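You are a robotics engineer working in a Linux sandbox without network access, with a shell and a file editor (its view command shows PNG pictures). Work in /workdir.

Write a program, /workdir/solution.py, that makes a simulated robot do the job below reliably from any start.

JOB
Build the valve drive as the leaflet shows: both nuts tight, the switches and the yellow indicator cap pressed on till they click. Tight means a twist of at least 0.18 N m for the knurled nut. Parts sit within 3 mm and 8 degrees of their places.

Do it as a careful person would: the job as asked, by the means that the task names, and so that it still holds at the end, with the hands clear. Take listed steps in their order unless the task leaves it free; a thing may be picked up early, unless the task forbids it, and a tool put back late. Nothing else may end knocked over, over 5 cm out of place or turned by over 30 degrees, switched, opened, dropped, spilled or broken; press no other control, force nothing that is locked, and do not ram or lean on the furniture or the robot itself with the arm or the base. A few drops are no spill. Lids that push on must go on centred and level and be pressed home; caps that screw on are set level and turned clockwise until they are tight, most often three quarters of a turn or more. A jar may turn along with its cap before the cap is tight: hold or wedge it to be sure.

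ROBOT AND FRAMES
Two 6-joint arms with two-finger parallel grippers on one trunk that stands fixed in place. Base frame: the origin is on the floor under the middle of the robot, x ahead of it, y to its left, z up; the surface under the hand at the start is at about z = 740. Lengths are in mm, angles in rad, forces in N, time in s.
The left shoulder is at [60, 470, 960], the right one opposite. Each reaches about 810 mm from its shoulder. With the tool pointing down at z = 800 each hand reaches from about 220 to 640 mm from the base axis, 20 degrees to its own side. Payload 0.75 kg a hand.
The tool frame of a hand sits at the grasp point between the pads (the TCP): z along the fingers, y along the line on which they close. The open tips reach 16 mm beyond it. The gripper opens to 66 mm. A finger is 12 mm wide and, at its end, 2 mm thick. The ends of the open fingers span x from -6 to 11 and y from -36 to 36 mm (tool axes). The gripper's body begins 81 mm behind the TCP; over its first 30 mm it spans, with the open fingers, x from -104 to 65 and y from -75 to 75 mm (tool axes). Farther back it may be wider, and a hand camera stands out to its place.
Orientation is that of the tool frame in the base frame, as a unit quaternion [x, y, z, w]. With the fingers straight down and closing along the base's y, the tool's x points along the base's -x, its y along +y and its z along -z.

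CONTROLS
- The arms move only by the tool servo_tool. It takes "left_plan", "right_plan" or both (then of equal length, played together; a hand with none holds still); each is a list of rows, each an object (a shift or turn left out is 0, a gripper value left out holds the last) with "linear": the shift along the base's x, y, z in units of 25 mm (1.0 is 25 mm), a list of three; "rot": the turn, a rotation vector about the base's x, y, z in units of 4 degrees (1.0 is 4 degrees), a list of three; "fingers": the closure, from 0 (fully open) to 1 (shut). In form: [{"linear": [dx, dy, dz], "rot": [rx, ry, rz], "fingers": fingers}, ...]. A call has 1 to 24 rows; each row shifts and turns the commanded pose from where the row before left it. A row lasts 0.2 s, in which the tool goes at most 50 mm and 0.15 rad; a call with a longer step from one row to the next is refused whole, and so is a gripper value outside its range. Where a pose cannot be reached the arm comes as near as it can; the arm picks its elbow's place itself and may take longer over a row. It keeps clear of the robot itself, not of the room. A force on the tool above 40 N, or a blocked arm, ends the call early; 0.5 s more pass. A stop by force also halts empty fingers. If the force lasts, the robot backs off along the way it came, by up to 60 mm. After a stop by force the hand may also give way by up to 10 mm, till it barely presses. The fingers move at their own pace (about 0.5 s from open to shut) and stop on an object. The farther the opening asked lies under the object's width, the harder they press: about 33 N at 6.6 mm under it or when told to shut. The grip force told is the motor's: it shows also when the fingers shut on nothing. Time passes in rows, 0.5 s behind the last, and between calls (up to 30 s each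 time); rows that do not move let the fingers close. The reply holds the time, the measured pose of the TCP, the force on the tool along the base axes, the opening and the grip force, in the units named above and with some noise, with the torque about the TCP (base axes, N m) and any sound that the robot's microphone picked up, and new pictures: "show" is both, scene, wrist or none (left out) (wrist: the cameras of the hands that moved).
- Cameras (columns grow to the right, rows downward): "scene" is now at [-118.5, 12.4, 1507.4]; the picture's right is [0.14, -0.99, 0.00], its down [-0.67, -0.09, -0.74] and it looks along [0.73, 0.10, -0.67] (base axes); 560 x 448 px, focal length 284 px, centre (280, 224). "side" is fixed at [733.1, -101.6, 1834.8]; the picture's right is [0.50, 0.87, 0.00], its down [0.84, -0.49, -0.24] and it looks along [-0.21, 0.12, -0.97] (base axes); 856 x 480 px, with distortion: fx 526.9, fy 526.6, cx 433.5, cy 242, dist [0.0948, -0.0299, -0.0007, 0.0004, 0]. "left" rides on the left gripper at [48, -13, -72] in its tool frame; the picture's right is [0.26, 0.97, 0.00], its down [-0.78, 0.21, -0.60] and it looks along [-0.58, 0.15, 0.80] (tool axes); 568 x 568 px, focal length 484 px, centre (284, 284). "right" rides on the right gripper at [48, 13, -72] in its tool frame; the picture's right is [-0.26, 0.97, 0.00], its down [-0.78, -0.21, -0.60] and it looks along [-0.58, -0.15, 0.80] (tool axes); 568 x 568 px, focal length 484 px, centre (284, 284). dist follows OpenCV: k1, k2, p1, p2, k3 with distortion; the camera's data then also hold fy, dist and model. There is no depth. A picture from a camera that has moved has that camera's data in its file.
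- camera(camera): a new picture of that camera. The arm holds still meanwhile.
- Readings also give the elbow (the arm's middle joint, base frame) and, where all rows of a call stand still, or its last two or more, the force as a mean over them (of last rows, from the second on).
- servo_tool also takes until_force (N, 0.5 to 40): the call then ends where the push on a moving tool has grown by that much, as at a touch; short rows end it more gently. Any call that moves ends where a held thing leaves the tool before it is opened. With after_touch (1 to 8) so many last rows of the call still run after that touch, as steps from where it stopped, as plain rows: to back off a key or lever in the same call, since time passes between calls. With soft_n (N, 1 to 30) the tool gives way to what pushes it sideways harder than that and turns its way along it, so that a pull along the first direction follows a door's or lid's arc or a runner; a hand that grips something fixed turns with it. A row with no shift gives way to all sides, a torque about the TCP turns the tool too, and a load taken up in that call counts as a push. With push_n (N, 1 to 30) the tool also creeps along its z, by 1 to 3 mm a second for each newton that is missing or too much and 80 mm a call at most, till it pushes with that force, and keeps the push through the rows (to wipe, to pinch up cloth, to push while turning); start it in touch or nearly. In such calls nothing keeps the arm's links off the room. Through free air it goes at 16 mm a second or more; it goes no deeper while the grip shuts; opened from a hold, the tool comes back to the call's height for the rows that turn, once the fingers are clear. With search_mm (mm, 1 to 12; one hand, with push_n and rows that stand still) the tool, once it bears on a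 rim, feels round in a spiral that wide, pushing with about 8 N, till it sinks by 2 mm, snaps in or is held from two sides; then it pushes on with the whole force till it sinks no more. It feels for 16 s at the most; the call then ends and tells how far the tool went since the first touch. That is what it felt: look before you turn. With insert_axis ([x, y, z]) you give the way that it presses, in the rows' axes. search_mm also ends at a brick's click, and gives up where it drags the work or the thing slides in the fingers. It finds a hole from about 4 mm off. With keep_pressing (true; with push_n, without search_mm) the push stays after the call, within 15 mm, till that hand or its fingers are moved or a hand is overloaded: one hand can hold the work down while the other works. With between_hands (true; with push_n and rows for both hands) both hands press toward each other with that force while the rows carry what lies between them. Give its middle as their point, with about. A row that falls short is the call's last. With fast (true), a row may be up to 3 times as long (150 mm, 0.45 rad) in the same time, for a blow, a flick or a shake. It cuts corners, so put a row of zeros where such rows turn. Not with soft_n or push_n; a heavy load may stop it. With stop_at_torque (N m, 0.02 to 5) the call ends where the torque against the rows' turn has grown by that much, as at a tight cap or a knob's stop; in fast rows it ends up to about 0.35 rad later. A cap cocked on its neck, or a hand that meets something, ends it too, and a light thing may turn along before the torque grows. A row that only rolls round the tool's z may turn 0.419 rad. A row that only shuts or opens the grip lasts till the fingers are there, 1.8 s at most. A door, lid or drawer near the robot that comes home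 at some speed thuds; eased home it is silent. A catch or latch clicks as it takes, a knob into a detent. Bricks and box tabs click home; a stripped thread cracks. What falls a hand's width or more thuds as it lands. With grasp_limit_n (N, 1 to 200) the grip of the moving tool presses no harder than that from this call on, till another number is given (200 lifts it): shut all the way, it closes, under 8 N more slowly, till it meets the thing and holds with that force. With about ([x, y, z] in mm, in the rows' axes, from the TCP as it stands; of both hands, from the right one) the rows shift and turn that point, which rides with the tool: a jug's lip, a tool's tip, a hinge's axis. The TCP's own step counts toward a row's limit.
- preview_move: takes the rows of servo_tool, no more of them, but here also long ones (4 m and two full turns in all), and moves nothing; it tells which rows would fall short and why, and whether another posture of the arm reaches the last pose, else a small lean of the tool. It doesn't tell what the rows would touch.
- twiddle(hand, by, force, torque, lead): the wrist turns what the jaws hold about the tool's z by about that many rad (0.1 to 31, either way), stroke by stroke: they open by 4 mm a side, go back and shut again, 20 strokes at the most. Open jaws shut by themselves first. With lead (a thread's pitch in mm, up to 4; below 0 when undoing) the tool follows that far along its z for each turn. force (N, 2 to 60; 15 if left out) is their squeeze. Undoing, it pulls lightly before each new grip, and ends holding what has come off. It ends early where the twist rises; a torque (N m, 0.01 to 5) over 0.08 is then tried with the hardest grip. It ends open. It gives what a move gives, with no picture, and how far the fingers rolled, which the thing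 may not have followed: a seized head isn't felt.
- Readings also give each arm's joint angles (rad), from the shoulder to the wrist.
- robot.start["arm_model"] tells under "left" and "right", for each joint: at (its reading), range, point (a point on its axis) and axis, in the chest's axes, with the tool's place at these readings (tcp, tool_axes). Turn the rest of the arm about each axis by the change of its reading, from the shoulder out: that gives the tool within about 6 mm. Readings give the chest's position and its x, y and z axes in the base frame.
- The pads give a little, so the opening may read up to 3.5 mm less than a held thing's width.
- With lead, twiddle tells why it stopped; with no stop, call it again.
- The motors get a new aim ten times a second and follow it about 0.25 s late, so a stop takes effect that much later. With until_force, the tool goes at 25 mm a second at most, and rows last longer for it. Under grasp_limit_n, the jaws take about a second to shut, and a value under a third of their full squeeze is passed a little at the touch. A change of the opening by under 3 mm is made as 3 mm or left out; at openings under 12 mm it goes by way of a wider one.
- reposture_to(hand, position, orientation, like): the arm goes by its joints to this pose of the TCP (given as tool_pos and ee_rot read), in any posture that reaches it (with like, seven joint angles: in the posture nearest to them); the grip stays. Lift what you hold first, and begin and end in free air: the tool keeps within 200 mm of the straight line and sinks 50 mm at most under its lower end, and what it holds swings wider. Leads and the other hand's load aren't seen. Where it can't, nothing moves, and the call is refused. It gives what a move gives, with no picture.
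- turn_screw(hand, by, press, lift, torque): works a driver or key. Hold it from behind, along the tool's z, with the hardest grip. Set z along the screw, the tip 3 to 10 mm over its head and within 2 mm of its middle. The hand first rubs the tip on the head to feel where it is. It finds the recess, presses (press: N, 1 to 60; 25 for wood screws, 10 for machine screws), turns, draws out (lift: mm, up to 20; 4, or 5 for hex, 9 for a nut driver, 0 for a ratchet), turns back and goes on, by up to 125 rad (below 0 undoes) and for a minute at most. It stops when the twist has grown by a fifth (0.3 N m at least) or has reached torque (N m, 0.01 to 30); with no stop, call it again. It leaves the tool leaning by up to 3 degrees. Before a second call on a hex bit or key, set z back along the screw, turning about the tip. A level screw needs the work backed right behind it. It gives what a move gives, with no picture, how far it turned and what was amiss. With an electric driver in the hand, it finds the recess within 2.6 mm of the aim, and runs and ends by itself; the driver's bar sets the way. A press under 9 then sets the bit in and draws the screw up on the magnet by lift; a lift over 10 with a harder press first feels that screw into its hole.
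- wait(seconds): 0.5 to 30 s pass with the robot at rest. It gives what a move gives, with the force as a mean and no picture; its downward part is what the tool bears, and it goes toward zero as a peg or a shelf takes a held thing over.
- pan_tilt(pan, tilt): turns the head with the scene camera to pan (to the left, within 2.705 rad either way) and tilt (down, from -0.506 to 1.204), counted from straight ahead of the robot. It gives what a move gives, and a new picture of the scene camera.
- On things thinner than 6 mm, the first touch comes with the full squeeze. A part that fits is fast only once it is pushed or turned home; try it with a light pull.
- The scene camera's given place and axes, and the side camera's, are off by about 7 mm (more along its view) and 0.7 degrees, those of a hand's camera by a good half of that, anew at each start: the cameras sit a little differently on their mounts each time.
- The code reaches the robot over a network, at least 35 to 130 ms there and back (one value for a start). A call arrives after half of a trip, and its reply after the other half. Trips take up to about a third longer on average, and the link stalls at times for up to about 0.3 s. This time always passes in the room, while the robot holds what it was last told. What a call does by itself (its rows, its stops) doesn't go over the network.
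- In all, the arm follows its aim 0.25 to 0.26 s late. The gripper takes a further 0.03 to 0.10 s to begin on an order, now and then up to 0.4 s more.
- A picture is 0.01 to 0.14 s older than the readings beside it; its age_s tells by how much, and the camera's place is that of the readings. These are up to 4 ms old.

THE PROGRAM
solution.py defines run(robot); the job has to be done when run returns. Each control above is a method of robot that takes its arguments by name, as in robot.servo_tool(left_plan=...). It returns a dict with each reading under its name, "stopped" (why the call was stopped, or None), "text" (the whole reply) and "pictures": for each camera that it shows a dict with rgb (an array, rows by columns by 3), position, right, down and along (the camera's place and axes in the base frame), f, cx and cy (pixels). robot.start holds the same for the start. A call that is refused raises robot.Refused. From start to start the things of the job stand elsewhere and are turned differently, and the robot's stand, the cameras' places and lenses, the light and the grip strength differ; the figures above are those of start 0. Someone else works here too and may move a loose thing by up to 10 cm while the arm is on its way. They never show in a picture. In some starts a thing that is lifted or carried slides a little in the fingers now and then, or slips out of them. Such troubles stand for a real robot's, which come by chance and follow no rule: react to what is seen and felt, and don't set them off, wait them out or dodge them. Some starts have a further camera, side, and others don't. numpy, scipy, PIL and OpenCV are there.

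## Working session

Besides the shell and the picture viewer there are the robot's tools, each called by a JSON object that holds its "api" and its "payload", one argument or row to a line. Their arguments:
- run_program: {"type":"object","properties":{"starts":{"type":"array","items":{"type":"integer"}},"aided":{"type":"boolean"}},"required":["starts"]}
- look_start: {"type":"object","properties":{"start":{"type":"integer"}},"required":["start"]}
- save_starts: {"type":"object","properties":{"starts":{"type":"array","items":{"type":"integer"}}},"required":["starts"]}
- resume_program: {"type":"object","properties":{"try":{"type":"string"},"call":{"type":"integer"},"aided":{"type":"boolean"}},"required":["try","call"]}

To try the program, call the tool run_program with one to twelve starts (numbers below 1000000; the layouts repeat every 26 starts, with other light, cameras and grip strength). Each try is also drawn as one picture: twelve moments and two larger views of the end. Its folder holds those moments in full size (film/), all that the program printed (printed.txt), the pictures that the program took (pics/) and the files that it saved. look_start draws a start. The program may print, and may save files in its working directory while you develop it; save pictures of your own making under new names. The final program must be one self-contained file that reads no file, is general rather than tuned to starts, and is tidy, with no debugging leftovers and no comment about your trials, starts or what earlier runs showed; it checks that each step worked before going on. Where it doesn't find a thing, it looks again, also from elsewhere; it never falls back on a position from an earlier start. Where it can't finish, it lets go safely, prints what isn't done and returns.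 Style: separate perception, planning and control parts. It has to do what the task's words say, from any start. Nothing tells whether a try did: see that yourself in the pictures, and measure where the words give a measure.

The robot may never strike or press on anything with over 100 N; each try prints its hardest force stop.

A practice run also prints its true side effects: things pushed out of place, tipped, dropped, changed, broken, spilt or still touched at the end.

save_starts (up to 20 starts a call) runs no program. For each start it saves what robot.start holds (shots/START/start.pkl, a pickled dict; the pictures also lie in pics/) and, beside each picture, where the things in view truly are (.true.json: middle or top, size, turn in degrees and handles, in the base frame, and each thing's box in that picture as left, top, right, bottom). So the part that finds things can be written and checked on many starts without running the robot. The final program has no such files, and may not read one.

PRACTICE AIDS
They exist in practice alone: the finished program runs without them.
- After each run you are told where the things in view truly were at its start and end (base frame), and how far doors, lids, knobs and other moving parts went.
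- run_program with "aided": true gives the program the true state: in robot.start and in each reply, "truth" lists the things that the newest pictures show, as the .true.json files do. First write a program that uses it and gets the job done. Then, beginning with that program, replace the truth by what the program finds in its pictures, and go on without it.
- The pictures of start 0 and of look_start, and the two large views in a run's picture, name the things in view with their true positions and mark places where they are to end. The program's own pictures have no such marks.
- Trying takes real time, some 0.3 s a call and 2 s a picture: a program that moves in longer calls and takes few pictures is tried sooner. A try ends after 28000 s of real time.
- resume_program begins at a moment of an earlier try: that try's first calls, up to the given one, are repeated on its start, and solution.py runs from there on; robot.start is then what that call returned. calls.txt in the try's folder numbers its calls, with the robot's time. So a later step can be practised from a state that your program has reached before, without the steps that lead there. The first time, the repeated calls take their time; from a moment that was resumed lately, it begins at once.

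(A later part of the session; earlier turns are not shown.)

```bash
cd /workdir && cat src/s25_kinematics.py src/s30_tracking.py src/s35_calibration.py
```

```text
from s20_models import *  # LINK

# =====================================================================================
# Kinematics of the arms (joints: base, shoulder, elbow, forearm roll, wrist pitch, wrist roll)
# =====================================================================================

SHOULDER = {"left": np.array([60.0, 470.0, 960.0]), "right": np.array([60.0, -470.0, 960.0])}
UPPER_ARM = np.array([60.0, 0.0, 300.0])
FOREARM, HAND_LENGTH = 300.0, 199.5
REACH = 598.0            # farthest useful distance of the wrist from the shoulder


def forward(hand, q, with_jacobian=False):
    side = SIDE[hand]
    base = rot_z(side * q[0])
    upper = base @ rot_y(q[1])
    fore = upper @ rot_y(q[2])
    rolled = fore @ rot_z(side * q[3])
    R = rolled @ rot_y(q[4]) @ rot_z(side * q[5])
    elbow = SHOULDER[hand] + upper @ UPPER_ARM
    wrist = elbow + FOREARM * fore[:, 2]
    T = pose(wrist + HAND_LENGTH * R[:, 2], R)
    if not with_jacobian:
        return T
    axes = np.array([side * Z, base[:, 1], base[:, 1], side * fore[:, 2], rolled[:, 1], side * R[:, 2]])
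    pivots = np.array([SHOULDER[hand], SHOULDER[hand], elbow, wrist, wrist, wrist])
    return T, np.vstack([np.cross(axes, T[:3, 3] - pivots).T, axes.T])


def wrist_of(hand, T):
    return T[..., :3, 3] - HAND_LENGTH * T[..., :3, 2] - SHOULDER[hand]


def inverse(hand, T):
    """Joint angles, elbow up, of one pose or a stack of them; out of reach the arm is stretched."""
    side, upper, offset = SIDE[hand], norm(UPPER_ARM), np.arctan2(UPPER_ARM[0], UPPER_ARM[2])
    x, y, z = np.moveaxis(wrist_of(hand, T), -1, 0)
    bend = np.arccos(np.clip((x * x + y * y + z * z - upper ** 2 - FOREARM ** 2) / (2 * upper * FOREARM), -1, 1))
    shoulder = np.arctan2(np.hypot(x, y), z) - offset
    shoulder = shoulder - np.arctan2(FOREARM * np.sin(bend), upper + FOREARM * np.cos(bend))
    base, pitch = np.arctan2(y, x)[..., None], (shoulder + bend + offset)[..., None]
    radial = np.cos(base) * T[..., 0, :3] + np.sin(base) * T[..., 1, :3]
    across = np.cos(base) * T[..., 1, :3] - np.sin(base) * T[..., 0, :3]
    below = np.cos(pitch) * radial - np.sin(pitch) * T[..., 2, :3]
    along = np.sin(pitch) * radial + np.cos(pitch) * T[..., 2, :3]
    return np.stack([side * base[..., 0], shoulder, bend + offset, side * np.arctan2(across[..., 2], below[..., 2]),
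                     np.arccos(np.clip(along[..., 2], -1, 1)), side * np.arctan2(along[..., 1], -along[..., 0])], -1)


def bearing(hand, point):
    return heading(point[:2] - SHOULDER[hand][:2])


def tool_axes(azimuth, lean=0.0):
    """Fingers down and leaning toward the azimuth, with the camera behind and below them."""
    return rot_z(azimuth) @ rot_y(np.pi - lean)


def strain(hand, T, offsets=0.0):
    """0 for an easy posture, more near the arm's limits or its singular wrist, infinite beyond."""
    q = inverse(hand, T) - offsets
    reach = np.linalg.norm(wrist_of(hand, T), axis=-1)
    shares = np.stack([(reach - 575) / (REACH - 575), (q[..., 1] - 1.1) / 0.09, (q[..., 2] - 2.35) / 0.3,
                       (np.abs(q[..., 3]) - 0.8) / 1.0, (0.55 - q[..., 4]) / 0.3, (q[..., 4] - 1.85) / 0.25,
                       (np.abs(q[..., 5]) - 2.0) / 0.88])
    return np.where(shares.max(0) <= 1, (np.maximum(shares, 0) ** 2).sum(0), np.inf)
from s20_models import *  # LINK

# =====================================================================================
# Perception: fitting a known shape to the edges of a picture
# =====================================================================================

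OPPONENT = np.array([[0.33, 0.34, 0.33], [0.8, -0.8, 0.0], [0.4, 0.4, -0.8]], np.float32)
EDGE_CONTRAST = 0.02     # slope of log brightness per pixel that counts as half an edge
DIRECTIONS = 8


class Picture:
    """One camera picture with its lens, its colour slopes and what is known to be in front."""

    def __init__(self, shot):
        self.rgb = np.asarray(shot["rgb"])
        self.height, self.width = self.rgb.shape[:2]
        self.focal = float(shot["f"])
        self.centre = np.array([shot["cx"], shot["cy"]], float) - 0.5
        axes = np.array([shot["right"], shot["down"], shot["along"]], float).T
        self.reading = pose(shot["position"], Rotation.from_matrix(axes).as_matrix())
        self.camera = self.reading       # best belief of the camera's pose in the room
        self.hand = self.joints = self.grey = None      # of a hand's camera
        self.blockers = []               # (body, pose in the camera's frame, margin)
        smooth = cv2.GaussianBlur(self.rgb.astype(np.float32), (0, 0), 0.7)
        self.colour = np.log(smooth + 16) @ OPPONENT.T
        self.slope_u = cv2.Scharr(self.colour, cv2.CV_32F, 1, 0, scale=1 / 32)
        self.slope_v = cv2.Scharr(self.colour, cv2.CV_32F, 0, 1, scale=1 / 32)
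        self._ridges = {}

    def screened(self, blockers):
        """The same picture with other things known to be in front."""
        other = copy.copy(self)
        other.blockers = blockers
        return other

    def project(self, points):
        return points[..., :2] / np.maximum(points[..., 2:], 1.0) * self.focal + self.centre

    def rays(self, pixels):
        flat = (np.asarray(pixels, float) - self.centre) / self.focal
        return np.concatenate([flat, np.ones(flat.shape[:-1] + (1,))], -1)

    def on_level(self, pixels, z):
        """Where the rays through these pixels meet a level plane of the room."""
        rays = self.rays(pixels) @ self.camera[:3, :3].T
        return self.camera[:3, 3] + rays * (z - self.camera[2, 3]) / np.minimum(rays[..., 2:], -0.05)

    def spread(self, shift, turn):
        """Covariance in the camera's axes from standard deviations in the room's."""
        return spread_of(shift, turn, self.camera[:3, :3].T)

    def shows(self, points, border=3):
        """Which points (camera frame) are in the picture and not behind a blocker."""
        pixels = self.project(points)
        seen = (points[:, 2] > 20) & (pixels > border).all(1)
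        seen &= (pixels < [self.width - 1 - border, self.height - 1 - border]).all(1)
        for body, T, margin in self.blockers:
            back = inv(T)
            seen[seen] = ~body.hides(apply(back, points[seen]), back[:3, 3], margin)
        return seen

    def sample(self, image, pixels):
        pixels = pixels.astype(np.float32)
        return cv2.remap(image, pixels[..., 0], pixels[..., 1], cv2.INTER_LINEAR,
                         borderMode=cv2.BORDER_REPLICATE)

    def profiles(self, pixels, normals, offsets):
        """Edge strength across each sample, for edges that run the expected way."""
        tangents = normals[:, ::-1] * [-1, 1]
        line = pixels[:, None] + offsets[None, :, None] * normals[:, None]
        du = sum(self.sample(self.slope_u, line + s * tangents[:, None]) for s in (-1, 0, 1)) / 3
        dv = sum(self.sample(self.slope_v, line + s * tangents[:, None]) for s in (-1, 0, 1)) / 3
        nu, nv = normals[:, 0, None, None], normals[:, 1, None, None]
        across = np.linalg.norm(du * nu + dv * nv, axis=-1)
        along = np.linalg.norm(dv * nu - du * nv, axis=-1)
        return across, np.maximum(across - 1.2 * along, 0)

    def ridges(self, spread):
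        """Per direction, how near each pixel is to an edge across that direction."""
        if not self._ridges:
            uu, vv = (self.slope_u ** 2).sum(-1), (self.slope_v ** 2).sum(-1)
            uv = (self.slope_u * self.slope_v).sum(-1)
            layers = []
            for a in np.arange(DIRECTIONS) * np.pi / DIRECTIONS:
                c, s = np.float32(np.cos(a)), np.float32(np.sin(a))
                across = np.maximum(c * c * uu + 2 * c * s * uv + s * s * vv, 0)
                along = np.maximum(uu + vv - across, 0)
                strength = np.maximum(np.sqrt(across) - 1.5 * np.sqrt(along) - 0.003, 0)
                layers.append(strength / (strength + EDGE_CONTRAST))
            self._ridges[0] = layers
        if spread not in self._ridges:
            disc = cv2.getStructuringElement(cv2.MORPH_ELLIPSE, (2 * spread - 1,) * 2)
            layers = [cv2.GaussianBlur(cv2.dilate(layer, disc), (0, 0), 0.7 * spread)
                      for layer in self._ridges[0]]
            layers = np.array(layers)
            self._ridges[spread] = layers - 0.5 * layers.mean(0)
        return self._ridges[spread]


class Fit:
    """A body's pose in the camera's frame, what the edges tell of it, and how well they agree."""

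    def __init__(self, T, information=None, agreement=0.0, support=0.0):
        self.pose = T
        self.information = np.zeros((6, 6)) if information is None else information
        self.agreement = agreement       # share of the expected edges that were found
        self.support = support           # their summed weight


def visible_edges(picture, body, T):
    """Index, camera-frame point, pixel, pixel normal and weight of each edge sample in view."""
    eye = inv(T)[:3, 3]
    points, tangents, weights = body.edges(eye)
    index = np.flatnonzero(weights > 0)
    index = index[picture.shows(apply(T, points[index]))]
    index = index[~body.hides(points[index], eye)]
    seen = apply(T, points[index])
    pixels = picture.project(seen)
    run = picture.project(seen + 0.01 * tangents[index] @ T[:3, :3].T) - pixels
    normals = run[:, ::-1] * [1, -1] / np.maximum(np.linalg.norm(run, axis=1), 1e-9)[:, None]
    return index, seen, pixels, normals, weights[index]


def edge_candidates(picture, pixels, normals, reach, keep=4):
    """Offsets and strengths (0 to 1) of the clearest edges across each sample."""
    step = 0.5 if reach <= 5 else 1.0
    offsets = np.arange(-reach, reach + step / 2, step)
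    across, clear = picture.profiles(pixels, normals, offsets)
    before, here, after = across[:, :-2], across[:, 1:-1], across[:, 2:]
    strength = np.maximum(clear[:, 1:-1] - 0.003, 0) * ((here >= before) & (here > after))
    place = offsets[1:-1] + 0.5 * step * (before - after) / np.minimum(before - 2 * here + after, -1e-9)
    best = np.argsort(-strength, axis=1)[:, :keep]
    strength = np.take_along_axis(strength, best, 1)
    place = np.where(strength > 0, np.take_along_axis(place, best, 1), 0)
    return place, strength / (strength + EDGE_CONTRAST)


def edge_jacobian(picture, seen, normals, origin):
    """Pixels that each sample moves along its normal per unit of a nudge."""
    scale = picture.focal / seen[:, 2]
    shift = np.c_[normals, -(normals * seen[:, :2]).sum(1) / seen[:, 2]] * scale[:, None]
    return np.c_[shift, np.cross(seen - origin, shift)]


def refine(picture, body, T, expected, covariance, reaches=(8, 4, 3)):
    """Pull the pose T onto the picture's edges, held by a prior (expected, covariance)."""
    prior = np.linalg.inv(covariance)
    for reach in reaches:
        _, seen, pixels, normals, weights = visible_edges(picture, body, T)
        if len(seen) < 8:
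            return Fit(expected)
        place, strength = edge_candidates(picture, pixels, normals, reach)
        J = edge_jacobian(picture, seen, normals, T[:3, 3])
        pull = prior @ gap(expected, T)
        step = np.zeros(6)
        for spread in np.geomspace(reach / 2, max(reach / 5, 0.7), 5):
            miss = place - (J @ step)[:, None]
            share = strength * np.exp(-0.5 * (miss / spread) ** 2)
            share /= share.sum(1, keepdims=True) + 0.15
            trust = weights / (2.0 * max(spread, 1.0) ** 2)
            information = (J.T * (trust * share.sum(1))) @ J
            step = np.linalg.solve(information + prior, J.T @ (trust * (share * place).sum(1)) + pull)
        T = nudged(T, step)
    near = np.exp(-0.5 * (place - (J @ step)[:, None]) ** 2)
    support = float(weights @ (np.minimum(2 * strength, 1) * near).max(1))
    return Fit(T, information, support / weights.sum(), support)


def direction_layers(normals):
    return np.round(np.arctan2(normals[:, 1], normals[:, 0]) / np.pi * DIRECTIONS).astype(int) % DIRECTIONS


def search(picture, body, expected, covariance, rng, keep=3, count=1500):
    """Likely poses within the prior, found by drawing many and narrowing down on the best."""
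    _, seen, _, normals, weights = visible_edges(picture, body, expected)
    if len(seen) < 8:
        return []
    some = rng.permutation(len(seen))[:250]
    arms, normals, weights = seen[some] - expected[:3, 3], normals[some], weights[some]
    layer = direction_layers(normals)
    root = np.linalg.cholesky(covariance)
    J = edge_jacobian(picture, seen[some], normals, expected[:3, 3])
    wander = np.sqrt(((J @ root) ** 2).sum(1).mean())
    arms = arms.astype(np.float32)

    def merit(draws, spread):
        steps = draws @ root.T
        turns = Rotation.from_rotvec(steps[:, 3:]).as_matrix().astype(np.float32)
        origins = (expected[:3, 3] + steps[:, None, :3]).astype(np.float32)
        pixels = picture.project(arms @ turns.transpose(0, 2, 1) + origins) + 0.5
        u = np.clip(pixels[..., 0], 0, picture.width - 1).astype(int)
        v = np.clip(pixels[..., 1], 0, picture.height - 1).astype(int)
        return picture.ridges(spread)[layer, v, u] @ weights / weights.sum() - 0.002 * (draws ** 2).sum(1)

    # Draws are scattered most in the directions that move the edges least.
    moves, axes = np.linalg.eigh((J @ root).T @ (J @ root) / len(J))
    draws = np.vstack([np.zeros(6), rng.normal(size=(count, 6))])
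    for spread in [s for s in (6, 6, 3, 3, 2) if s <= max(wander, 3)]:
        best = draws[np.argsort(-merit(draws, spread))[:40]]
        scatter = np.minimum(0.6 * spread / np.sqrt(np.maximum(moves, 1e-9)), 0.5)
        draws = np.vstack([best, np.repeat(best, 20, 0) + (rng.normal(size=(800, 6)) * scatter) @ axes.T])
    found = []
    for draw in draws[np.argsort(-merit(draws, 2))[:200]]:
        if all(np.sqrt(np.mean((J @ root @ (draw - other)) ** 2)) > 3 for other in found):
            found.append(draw)
            if len(found) == keep:
                break
    return [nudged(expected, root @ draw) for draw in found]


def locate(picture, body, expected, covariance, rng, keep=3):
    """The best fit of a body near its expected pose in the camera's frame."""
    prior = np.linalg.inv(covariance)

    def merit(fit):
        off = gap(fit.pose, expected)
        return fit.agreement - 0.003 * off @ prior @ off
    starts = search(picture, body, expected, covariance, rng, keep)
    fits = [refine(picture, body, T, expected, covariance, (6, 3, 3)) for T in starts]
    return max(fits, key=merit, default=Fit(expected))


def spread_of(shift, turn, axes=np.eye(3)):
    """Covariance of a pose from its standard deviations along and about the given axes."""
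    covariance = np.zeros((6, 6))
    covariance[:3, :3] = axes * (np.ones(3) * shift) ** 2 @ axes.T
    covariance[3:, 3:] = axes * (np.ones(3) * turn) ** 2 @ axes.T
    return covariance


def carried(covariance, lever):
    """Covariance of a point that lies at lever from the origin of an uncertain pose."""
    A = np.eye(6)
    A[:3, 3:] = -skew(lever)
    return A @ covariance @ A.T


def rotated(matrix, R):
    """A covariance or information matrix in other axes."""
    A = np.kron(np.eye(2), R)
    return A @ matrix @ A.T


def sweep(picture, body, centre, ranges, pitch, yaws, spread, keep=3):
    """The poses on a grid on the bench (room frame) at which the body's edges match best."""
    steps = np.array(list(itertools.product(*(np.arange(-r, r + 1, pitch) for r in ranges), [0])), np.float32)
    to_camera, ridges, found = inv(picture.camera), picture.ridges(spread), []
    shifts = (steps @ to_camera[:3, :3].T).astype(np.float32)
    for yaw in yaws:
        T = pose([centre[0], centre[1], BENCH_Z], rot_z(yaw))
        _, seen, _, normals, weights = (a[::max(1, len(a) // 120)] for a in visible_edges(picture, body, to_camera @ T))
        if len(seen) < 20:
            continue
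        pixels = picture.project(seen.astype(np.float32) + shifts[:, None]) + 0.5
        u = np.clip(pixels[..., 0], 0, picture.width - 1).astype(int)
        v = np.clip(pixels[..., 1], 0, picture.height - 1).astype(int)
        merits = ridges[direction_layers(normals), v, u] @ weights / weights.sum()
        found += [(merits[i], shifted(T, steps[i])) for i in np.argsort(-merits)[:3]]
    poses = []
    for _, T in sorted(found, key=lambda item: -item[0]):
        if len(poses) < keep and all(norm(gap(T, other) * [1, 1, 1, 0, 0, 100]) > 20 for other in poses):
            poses.append(T)
    return poses
from s25_kinematics import *  # LINK
from s30_tracking import *  # LINK

# =====================================================================================
# Perception: where the hands and their cameras truly are
# =====================================================================================


class Calibration:
    """Kalman filter over the joints' zero errors, the camera mounts and the casting's place."""

    JOINTS = {"left": slice(0, 6), "right": slice(12, 18)}
    MOUNT = {"left": slice(6, 12), "right": slice(18, 24)}
    CASTING = slice(24, 27)
    PLAY = np.array([0.7, 0.7, 0.8, 1.5, 1.5, 1.2]) * 1e-3      # what differs from look to look

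    def __init__(self):
        self.state = np.zeros(27)
        one_hand = [0.012, 0.008, 0.012, 0.04, 0.025, 0.06] + [3.5] * 3 + [0.35 * DEG] * 3
        self.covariance = np.diag(np.array(one_hand * 2 + [25, 25, 6 * DEG]) ** 2)
        self.last_joints = {}

    def offsets(self, hand):
        return self.state[self.JOINTS[hand]]

    def mount(self, hand):
        return nudged(nominal_mount(hand), self.state[self.MOUNT[hand]])

    def tool(self, hand, joints):
        return forward(hand, joints + self.offsets(hand))

    def camera(self, hand, joints):
        return self.tool(hand, joints) @ self.mount(hand)

    def casting(self):
        x, y, yaw = self.state[self.CASTING]
        return pose([x, y, BENCH_Z], rot_z(yaw))

    def set_casting(self, T):
        self.state[self.CASTING] = T[0, 3], T[1, 3], heading(T[:3, 0])

    def _linearised(self, predict):
        here, state = predict(), self.state
        J = np.zeros((6, len(state)))
        for i in range(len(state)):
            self.state = state.copy()
            self.state[i] += 1e-5
            J[:, i] = gap(predict(), here) / 1e-5
        self.state = state
        return here, J

    def _noise(self, hand, J):
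        by_joints = J[:, self.JOINTS[hand]] * self.PLAY
        return by_joints @ by_joints.T + spread_of(0.15, 0.03 * DEG)

    def _in_camera(self, hand, joints, thing):
        return lambda: inv(self.camera(hand, joints)) @ thing()

    def expect(self, hand, joints, thing=None):
        """Pose and covariance in the hand's camera of a pose in the room (by default the casting)."""
        T, J = self._linearised(self._in_camera(hand, joints, self.casting if thing is None else lambda: thing))
        return T, J @ self.covariance @ J.T + self._noise(hand, J)

    def _update(self, hand, predict, fit):
        before = self.state.copy()
        blur = np.linalg.inv(fit.information + np.linalg.inv(spread_of(100, 1.0)))
        for _ in range(3):
            T, J = self._linearised(predict)
            S = J @ self.covariance @ J.T + self._noise(hand, J) + blur
            gain = self.covariance @ J.T @ np.linalg.inv(S)
            self.state = before + gain @ (gap(fit.pose, T) + J @ (self.state - before))
        self.covariance = self.covariance - gain @ S @ gain.T
        self.covariance = (self.covariance + self.covariance.T) / 2

    def drift(self, hand, joints):
        """The zero errors change a little with the posture."""
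        moved = norm((joints - self.last_joints.get(hand, joints))[:5])
        self.last_joints[hand] = joints
        block = self.JOINTS[hand]
        self.covariance[block, block] += np.diag(self.PLAY ** 2) * (0.03 + min(moved, 0.6))

    def saw_fingers(self, hand, fit):
        self._update(hand, lambda: inv(self.mount(hand)), fit)

    def saw_casting(self, hand, joints, fit):
        self._update(hand, self._in_camera(hand, joints, self.casting), fit)
```

```bash
cd /workdir && cat src/s38_room.py src/s40_finding.py src/s42_spotting.py
```

```text
from s22_job import *  # LINK
from s35_calibration import *  # LINK

# =====================================================================================
# Perception: what is believed to stand on the bench
# =====================================================================================

FAR = 30.0               # clearances beyond this do not matter


class Thing:
    def __init__(self, body, T, kind=None, quality=0.0):
        self.body, self.pose, self.kind, self.quality = body, T, kind, quality
        self.corners = body.corners()

    @property
    def middle(self):
        return apply(self.pose, [0, 0, self.kind.height / 2])


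class Room:
    """The casting with what is fitted to it, the trays, the leaflet and the loose parts."""

    def __init__(self, calibration):
        self.calibration = calibration
        self.assembly = casting_body()
        self.casting_found = False
        self.fitted = []
        self.trays = {}
        self.leaflet = None
        self.parts = []

    def things(self):
        casting = Thing(self.assembly, self.calibration.casting()) if self.casting_found else None
        return [thing for thing in (casting, self.leaflet, *self.trays.values(), *self.parts) if thing]

    def of_kind(self, kind):
        return [part for part in self.parts if part.kind is kind]

    def missing(self, kind):
        wanted = sum(step.kind is kind and step not in self.fitted for step in STEPS)
        return wanted - len(self.of_kind(kind))

    def note(self, found):
        """Take in a part that was seen, unless a better sighting claims its place or its kind is complete."""
        rivals = [part for part in self.parts if norm(part.middle - found.middle) < (60 if found.kind is TOP_PLATE else 13)
                  and (part.kind is TOP_PLATE) == (found.kind is TOP_PLATE)]
        if not rivals and self.missing(found.kind) <= 0:
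            rivals = sorted(self.of_kind(found.kind), key=lambda part: part.quality)[:1] or [found]
        if all(part.quality < found.quality for part in rivals):
            self.parts = [part for part in self.parts if part not in rivals] + [found]

    def fit(self, step, part):
        """The part has become one with the casting. Teeth and cams may turn, so their edges are not used."""
        self.parts.remove(part)
        self.fitted.append(step)
        self.assembly.add(part.body, step.seat, 0.0 if part.kind.yaw_period else 0.8)

    def floor(self, point):
        """Height of the bench or tray under a point."""
        for tray in self.trays.values():
            if (np.abs(apply(inv(tray.pose), [*point[:2], 0])[:2]) < [103, 117]).all():
                return BENCH_Z + TRAY_FLOOR
        return BENCH_Z

    def support(self, points):
        """Height of the highest bench, tray floor or tray rim under these points."""
        height = BENCH_Z
        for tray in self.trays.values():
            outside = (np.abs(apply(inv(tray.pose), points)[:, :2]) - [105, 119]).max(1)
            if outside.min() < 1:
                height = max(height, BENCH_Z + (TRAY_FLOOR if outside.max() < -5 else TRAY_RIM))
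        return height

    def clearance(self, points, *without):
        """Distance of points from everything that stands up from the bench and the trays' floors."""
        flat = points.reshape(-1, 3)
        nearest = np.full(len(flat), FAR)
        x, y, z = np.ascontiguousarray(flat.T)
        for thing in self.things():
            if thing in without:
                continue
            corners = apply(thing.pose, thing.corners)
            low, high = corners.min(0) - FAR, corners.max(0) + FAR
            near = np.flatnonzero((z < high[2]) & (x > low[0]) & (x < high[0]) & (y > low[1]) & (y < high[1]))
            if len(near):
                distance = thing.body.distance(apply(inv(thing.pose), flat[near]))
                nearest[near] = np.minimum(nearest[near], distance - 6 * (thing is self.leaflet))
        return nearest.reshape(points.shape[:-1])
from s38_room import *  # LINK

# =====================================================================================
# Perception: finding the furniture of the job
# =====================================================================================


def trays_in_overview(picture):
    """Rough poses of the two blue trays in the scene camera's picture, by side."""
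    grid = np.stack(np.meshgrid(np.arange(picture.width), np.arange(picture.height)), -1)
    points = picture.on_level(grid, BENCH_Z + 7)
    ahead = (np.abs(points[..., 0] - 540) < 330) & (np.abs(points[..., 1]) < 750)
    blueness = np.median(picture.colour[ahead & (np.abs(points[..., 0] - 560) < 120)], 0) - picture.colour
    blue = (ahead & (blueness[..., 2] + 0.5 * blueness[..., 1] > 0.2)).astype(np.uint8)
    count, labels, stats, _ = cv2.connectedComponentsWithStats(cv2.morphologyEx(blue, cv2.MORPH_CLOSE, np.ones((3, 3))))
    trays = []
    for label in 1 + np.argsort(-stats[1:, cv2.CC_STAT_AREA])[:2]:
        centre, sides, angle = cv2.minAreaRect(points[labels == label][:, :2].astype(np.float32))
        if min(sides) > 120:
            trays.append(pose([*centre, BENCH_Z], rot_z(wrap(angle * DEG, np.pi / 2))))
    return dict(zip(HANDS, sorted(trays, key=lambda T: -T[1, 3]))) if len(trays) == 2 else {}


def leaflet_in_overview(picture, casting):
    """The leaflet's pose, corrected by where the same picture puts the casting."""
    yaw = heading(casting[:3, 0])
    seen = sweep(picture, casting_body(), casting[:3, 3], (54, 54), 3, [yaw], 2, 1)
    drift = casting[:3, 3] - seen[0][:3, 3] if seen else np.zeros(3)
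    body, fits = leaflet_body(), []
    spread = picture.spread([8, 8, 4], np.array([1, 2, 2]) * DEG)
    for T in sweep(picture, body, casting[:3, 3] + [210, 0, 0], (140, 230), 7, np.arange(-30, 31, 2.5) * DEG, 2):
        expected = inv(picture.camera) @ T
        fits.append(refine(picture, body, expected, expected, spread, (4, 3)))
    best = max(fits, key=lambda fit: fit.agreement, default=None)
    return shifted(picture.camera @ best.pose, drift) if best and best.agreement > 0.55 else None


def casting_in(picture, centre, rng):
    """The best fit of the bare casting within 130 mm of a point."""
    body, spread, fits = casting_body(), picture.spread([7, 7, 9], 2.5 * DEG), []
    for T in sweep(picture, body, centre, (130, 130), 6.5, np.arange(0, 180, 4) * DEG, 6):
        for turn in (0, np.pi):
            fits.append(locate(picture, body, inv(picture.camera) @ T @ pose(R=rot_z(turn)), spread, rng, 2))
    return max(fits, key=lambda fit: fit.agreement * min(fit.support, 250), default=Fit(None))
from s40_finding import *  # LINK

# =====================================================================================
# Perception: finding the loose parts by colour and outline
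# =====================================================================================

# Hue and its tolerance (degrees), and the ranges of saturation and log brightness, against the bench's grey.
COLOURS = {"brass": (74, 5, (0.42, 0.74), (-1.2, 0.8)), "yellow": (81, 5, (0.64, 1.5), (-1.2, 0.8)),
           "orange": (54, 9, (0.36, 1.3), (-1.3, 0.8)), "red": (28, 10, (0.45, 1.4), (-1.5, 0.5)),
           "green": (174, 12, (0.27, 0.9), (-1.6, 0.5)), "teal": (209, 11, (0.14, 0.9), (-1.4, 0.4)),
           "beige": (73, 22, (0.07, 0.22), (-0.6, 0.8)), "white": (0, 400, (-1, 0.07), (-0.3, 0.9)),
           "black": (0, 400, (-1, 0.1), (-3.0, -0.55))}
FOUND, SURE = 0.58, 0.68             # agreements from which a fit counts, and needs no second look
MAP_PITCH = 1.5          # mm per pixel of a rectified map
SWITCH_LIES = ([pose()] + [pose([0, 8, 5.7], rot_x(np.pi / 2)), pose([0, -8, 5.7], rot_x(-np.pi / 2))]
               + [pose(R=rot_z(turn)) @ pose([-8, 0, 13.75], rot_y(np.pi / 2)) for turn in (0, np.pi)])


def bench_grey(picture):
    colours = picture.colour[::4, ::4].reshape(-1, 3)
    colours = colours[(np.abs(colours[:, 1:]) < 0.14).all(1)]
    return np.median(colours[colours[:, 0] > np.percentile(colours[:, 0], 90) - 0.4], 0)


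def likeness(colours, name):
    """How well colours, taken against the bench's grey, match a named one (0 to 1)."""
    hue, tolerance, saturations, brightnesses = COLOURS[name]

    def within(value, bounds, soft):
        return np.clip(np.minimum(value - bounds[0], bounds[1] - value) / soft + 0.5, 0, 1)
    off = wrap(np.arctan2(colours[..., 2], colours[..., 1]) / DEG - hue, 360)
    return (within(off, (-tolerance, tolerance), 4) * within(colours[..., 0], brightnesses, 0.2)
            * within(np.hypot(colours[..., 1], colours[..., 2]), saturations, 0.06)).astype(np.float32)


def colour_match(picture, kind, T):
    """How well the kind's coloured marks show at pose T (camera frame), going by the worst one in view."""
    matches = []
    for name, points in kind.marks:
        points = points[~kind.body.hides(points, inv(T)[:3, 3], -0.4)]
        seen = apply(T, points)
        seen = seen[picture.shows(seen)]
        if len(seen) >= 3:
            colours = picture.sample(picture.colour, picture.project(seen)[None])[0] - picture.grey
            matches.append(float(likeness(colours, name).mean()))
    return min(matches, default=0.5)


def fit_part(picture, kind, expected, covariance, rng, keep=2):
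    """A part's fit near its expected pose (camera frame); the agreement also reflects its colours."""
    fit = locate(picture, kind.body, expected, covariance, rng, keep)
    if kind in (MOTOR, *GEARS[1:], WHEEL):      # their teeth blur, but their colours are telling
        fit.agreement **= 0.5
    fit.agreement *= min(1.0, 0.25 + 1.25 * colour_match(picture, kind, fit.pose))
    return fit


class LevelMap:
    """The picture laid out flat on a level plane of the room."""

    def __init__(self, picture, z):
        self.picture, self.z = picture, z
        corners = picture.on_level([(u, v) for u in (0, picture.width) for v in (0, picture.height)], z)[:, :2]
        below = picture.camera[:2, 3]
        self.low, high = np.maximum(corners.min(0), below - 450), np.minimum(corners.max(0), below + 450)
        xs, ys = (np.arange(a, b, MAP_PITCH) for a, b in zip(self.low, high))
        grid = np.stack(np.broadcast_arrays(xs[None], ys[:, None], z), -1)
        self.pixels = picture.project(apply(inv(picture.camera), grid)).astype(np.float32)

    def of(self, image):
        return cv2.remap(image, self.pixels[..., 0], self.pixels[..., 1], cv2.INTER_LINEAR)

    def point(self, column_row):
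        return np.r_[self.low + MAP_PITCH * np.asarray(column_row, float), self.z]

    @staticmethod
    def ring_mean(image, inner, outer):
        span = np.arange(-int(outer / MAP_PITCH) - 1, int(outer / MAP_PITCH) + 2) * MAP_PITCH
        radius = np.hypot(span, span[:, None])
        kernel = ((radius >= inner) & (radius <= outer)).astype(np.float32)
        return cv2.filter2D(image, -1, kernel / kernel.sum(), borderType=cv2.BORDER_CONSTANT)


def open_bench(picture, room):
    """Mask of the pixels that show neither the fingers, the casting, the leaflet nor the far room."""
    coarse = np.stack(np.meshgrid(np.arange(2, picture.width, 4), np.arange(2, picture.height, 4)), -1)
    points = picture.on_level(coarse.reshape(-1, 2), BENCH_Z + 1)
    free = picture.shows(apply(inv(picture.camera), points), 0) & (np.abs(points[:, 0] - 530) < 330)
    for thing in room.things():
        if thing.kind is None and thing not in room.trays.values():
            back = inv(thing.pose)
            free[free] = ~thing.body.hides(apply(back, points[free]), apply(back, picture.camera[:3, 3]), 2)
    return cv2.resize(free.reshape(coarse.shape[:2]).astype(np.float32), (picture.width, picture.height))


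def face_centres(picture, kind, alike, count):
    """Points of the room at which the kind's round face stands out most."""
    height, radius, bore = kind.face
    flat = LevelMap(picture, BENCH_Z + 3 + height)
    slope = np.sqrt((picture.slope_u ** 2 + picture.slope_v ** 2).sum(-1))
    edges, alike = flat.of(slope / (slope + 1.5 * EDGE_CONTRAST)), flat.of(alike)
    merit = flat.ring_mean(alike, bore, radius)
    if kind.colour == "white":
        merit *= 1.5 * (flat.ring_mean(edges, radius, radius + 2) - flat.ring_mean(edges, radius + 5, radius + 8)
                        + flat.ring_mean(edges, 2, 7) / 2)
    else:
        merit -= 0.7 * flat.ring_mean(alike, kind.radius + 2, kind.radius + 6)
    if bore > 4:
        merit -= 0.25 * flat.ring_mean(alike, 0, bore - 2)
    for _ in range(count):
        _, best, _, at = cv2.minMaxLoc(merit)
        if best < 0.3:
            break
        cv2.circle(merit, at, int(1.1 * kind.radius / MAP_PITCH), 0, -1)
        yield flat.point(at)


def weights_round(picture, image, centre, radii):
    """Angles round a point of the room, and the image's mean along each over these radii."""
    angles = np.arange(72) * 5 * DEG
    points = centre + np.asarray(radii)[:, None, None] * np.c_[np.cos(angles), np.sin(angles), 0 * angles]
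    return angles, picture.sample(image, picture.project(apply(inv(picture.camera), points))).mean(0)


def plate_guesses(picture, alike):
    flat = LevelMap(picture, BENCH_Z + 18)
    label = cv2.morphologyEx((flat.of(alike) > 0.4).astype(np.uint8), cv2.MORPH_CLOSE, np.ones((5, 5)))
    for outline in cv2.findContours(label, cv2.RETR_EXTERNAL, cv2.CHAIN_APPROX_NONE)[0]:
        centre, sides, angle = cv2.minAreaRect(outline)
        if 38 < max(sides) * MAP_PITCH < 75 and 3 < min(sides) * MAP_PITCH < 12:
            yaw = (angle + 90 * (sides[1] > sides[0])) * DEG
            yield [pose(flat.point(centre), rot_z(yaw + turn)) @ pose([-np.mean(LABEL_X), -np.mean(LABEL_Y), -PLATE])
                   for turn in (0, np.pi)]


def guesses(picture, room, kind, alike):
    """For each likely place of a part of this kind, the poses in which it may be lying there."""
    if kind is TOP_PLATE:
        yield from plate_guesses(picture, alike)
        return
    for centre in face_centres(picture, kind, alike, 4):
        centre = picture.on_level(picture.project(apply(inv(picture.camera), centre)), room.floor(centre) + kind.face[0])
        lies, yaw = [pose()], 0.0
        if kind in CAMS:
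            angles, weights = weights_round(picture, alike, centre, (12.5, 13.5, 14.5))
            yaw = np.angle(weights ** 2 @ np.exp(1j * angles)) + np.pi / 2
        elif kind is CAP:
            angles, weights = weights_round(picture, alike, centre, (4, 6, 8))
            yaw = np.angle((1 - weights) @ np.exp(2j * angles)) / 2
        elif kind is SWITCH:
            angles, weights = weights_round(picture, alike, centre, (9, 11, 13, 15))
            lies, yaw = SWITCH_LIES, np.angle(weights @ np.exp(2j * angles)) / 2
        yield [pose(centre - kind.face[0] * Z, rot_z(yaw)) @ lie for lie in lies]


def may_be_propped(room, part):
    rim = apply(part.pose, part.corners)
    props = [thing for thing in room.things() if thing.kind in (None, TOP_PLATE) and thing is not part]
    return any(thing.body.distance(apply(inv(thing.pose), rim)).min() < 2 for thing in props)


def levelled(part):
    """The part's pose, turned about its middle so that the face which is lowest lies flat."""
    axes = part.pose[:3, :3].T
    up = axes[np.argmax(np.abs(axes[:, 2]))]
    return turned(part.pose, shortest_turn(up * np.sign(up[2]), Z), part.middle)


def refit(picture, room, part, rng, shift=4.0, turn=5 * DEG):
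    """Fit a loose part near where it is believed to be: lying flat, unless it fits clearly better tilted."""
    kind = part.kind
    yaw = turn if kind.copies else max(kind.yaw_period / 2.5, 0.01)

    def near(T, height, tilt):
        expected = inv(picture.camera) @ T
        spread = picture.spread([shift, shift, height], [tilt, tilt, yaw])
        return fit_part(picture, kind, expected, carried(spread, -expected[:3, 2] * kind.height / 2), rng)
    if kind is TOP_PLATE:
        return near(part.pose, 1 + shift, 0.7 * shift * DEG)
    fit = near(levelled(part), 2.5, 1.0 * DEG)
    if norm(gap(levelled(part), part.pose)[3:]) > 3 * DEG or may_be_propped(room, part):
        tilted = near(part.pose, 4, 12 * DEG)
        fit = tilted if tilted.agreement > fit.agreement + 0.04 else fit
    return fit


def spot_parts(picture, room, kinds, rng):
    """Add the parts of these kinds that the picture shows to the room, or improve those known already."""
    free, colours = open_bench(picture, room), picture.colour - picture.grey
    for kind in kinds:
        for poses in guesses(picture, room, kind, likeness(colours, kind.colour) * free):
            shift, turn = (7, 3 * DEG) if kind is TOP_PLATE else (2.5, 12 * DEG)
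            trials = [Thing(kind.body, T, kind) for T in poses]
            fit = max((refit(picture, room, trial, rng, shift, turn) for trial in trials), key=lambda fit: fit.agreement)
            whole = picture.shows(apply(fit.pose, trials[0].corners)).mean()
            if fit.agreement > FOUND and whole > 0.6:
                room.note(Thing(kind.body, picture.camera @ fit.pose, kind, fit.agreement * (0.5 + whole / 2)))
```

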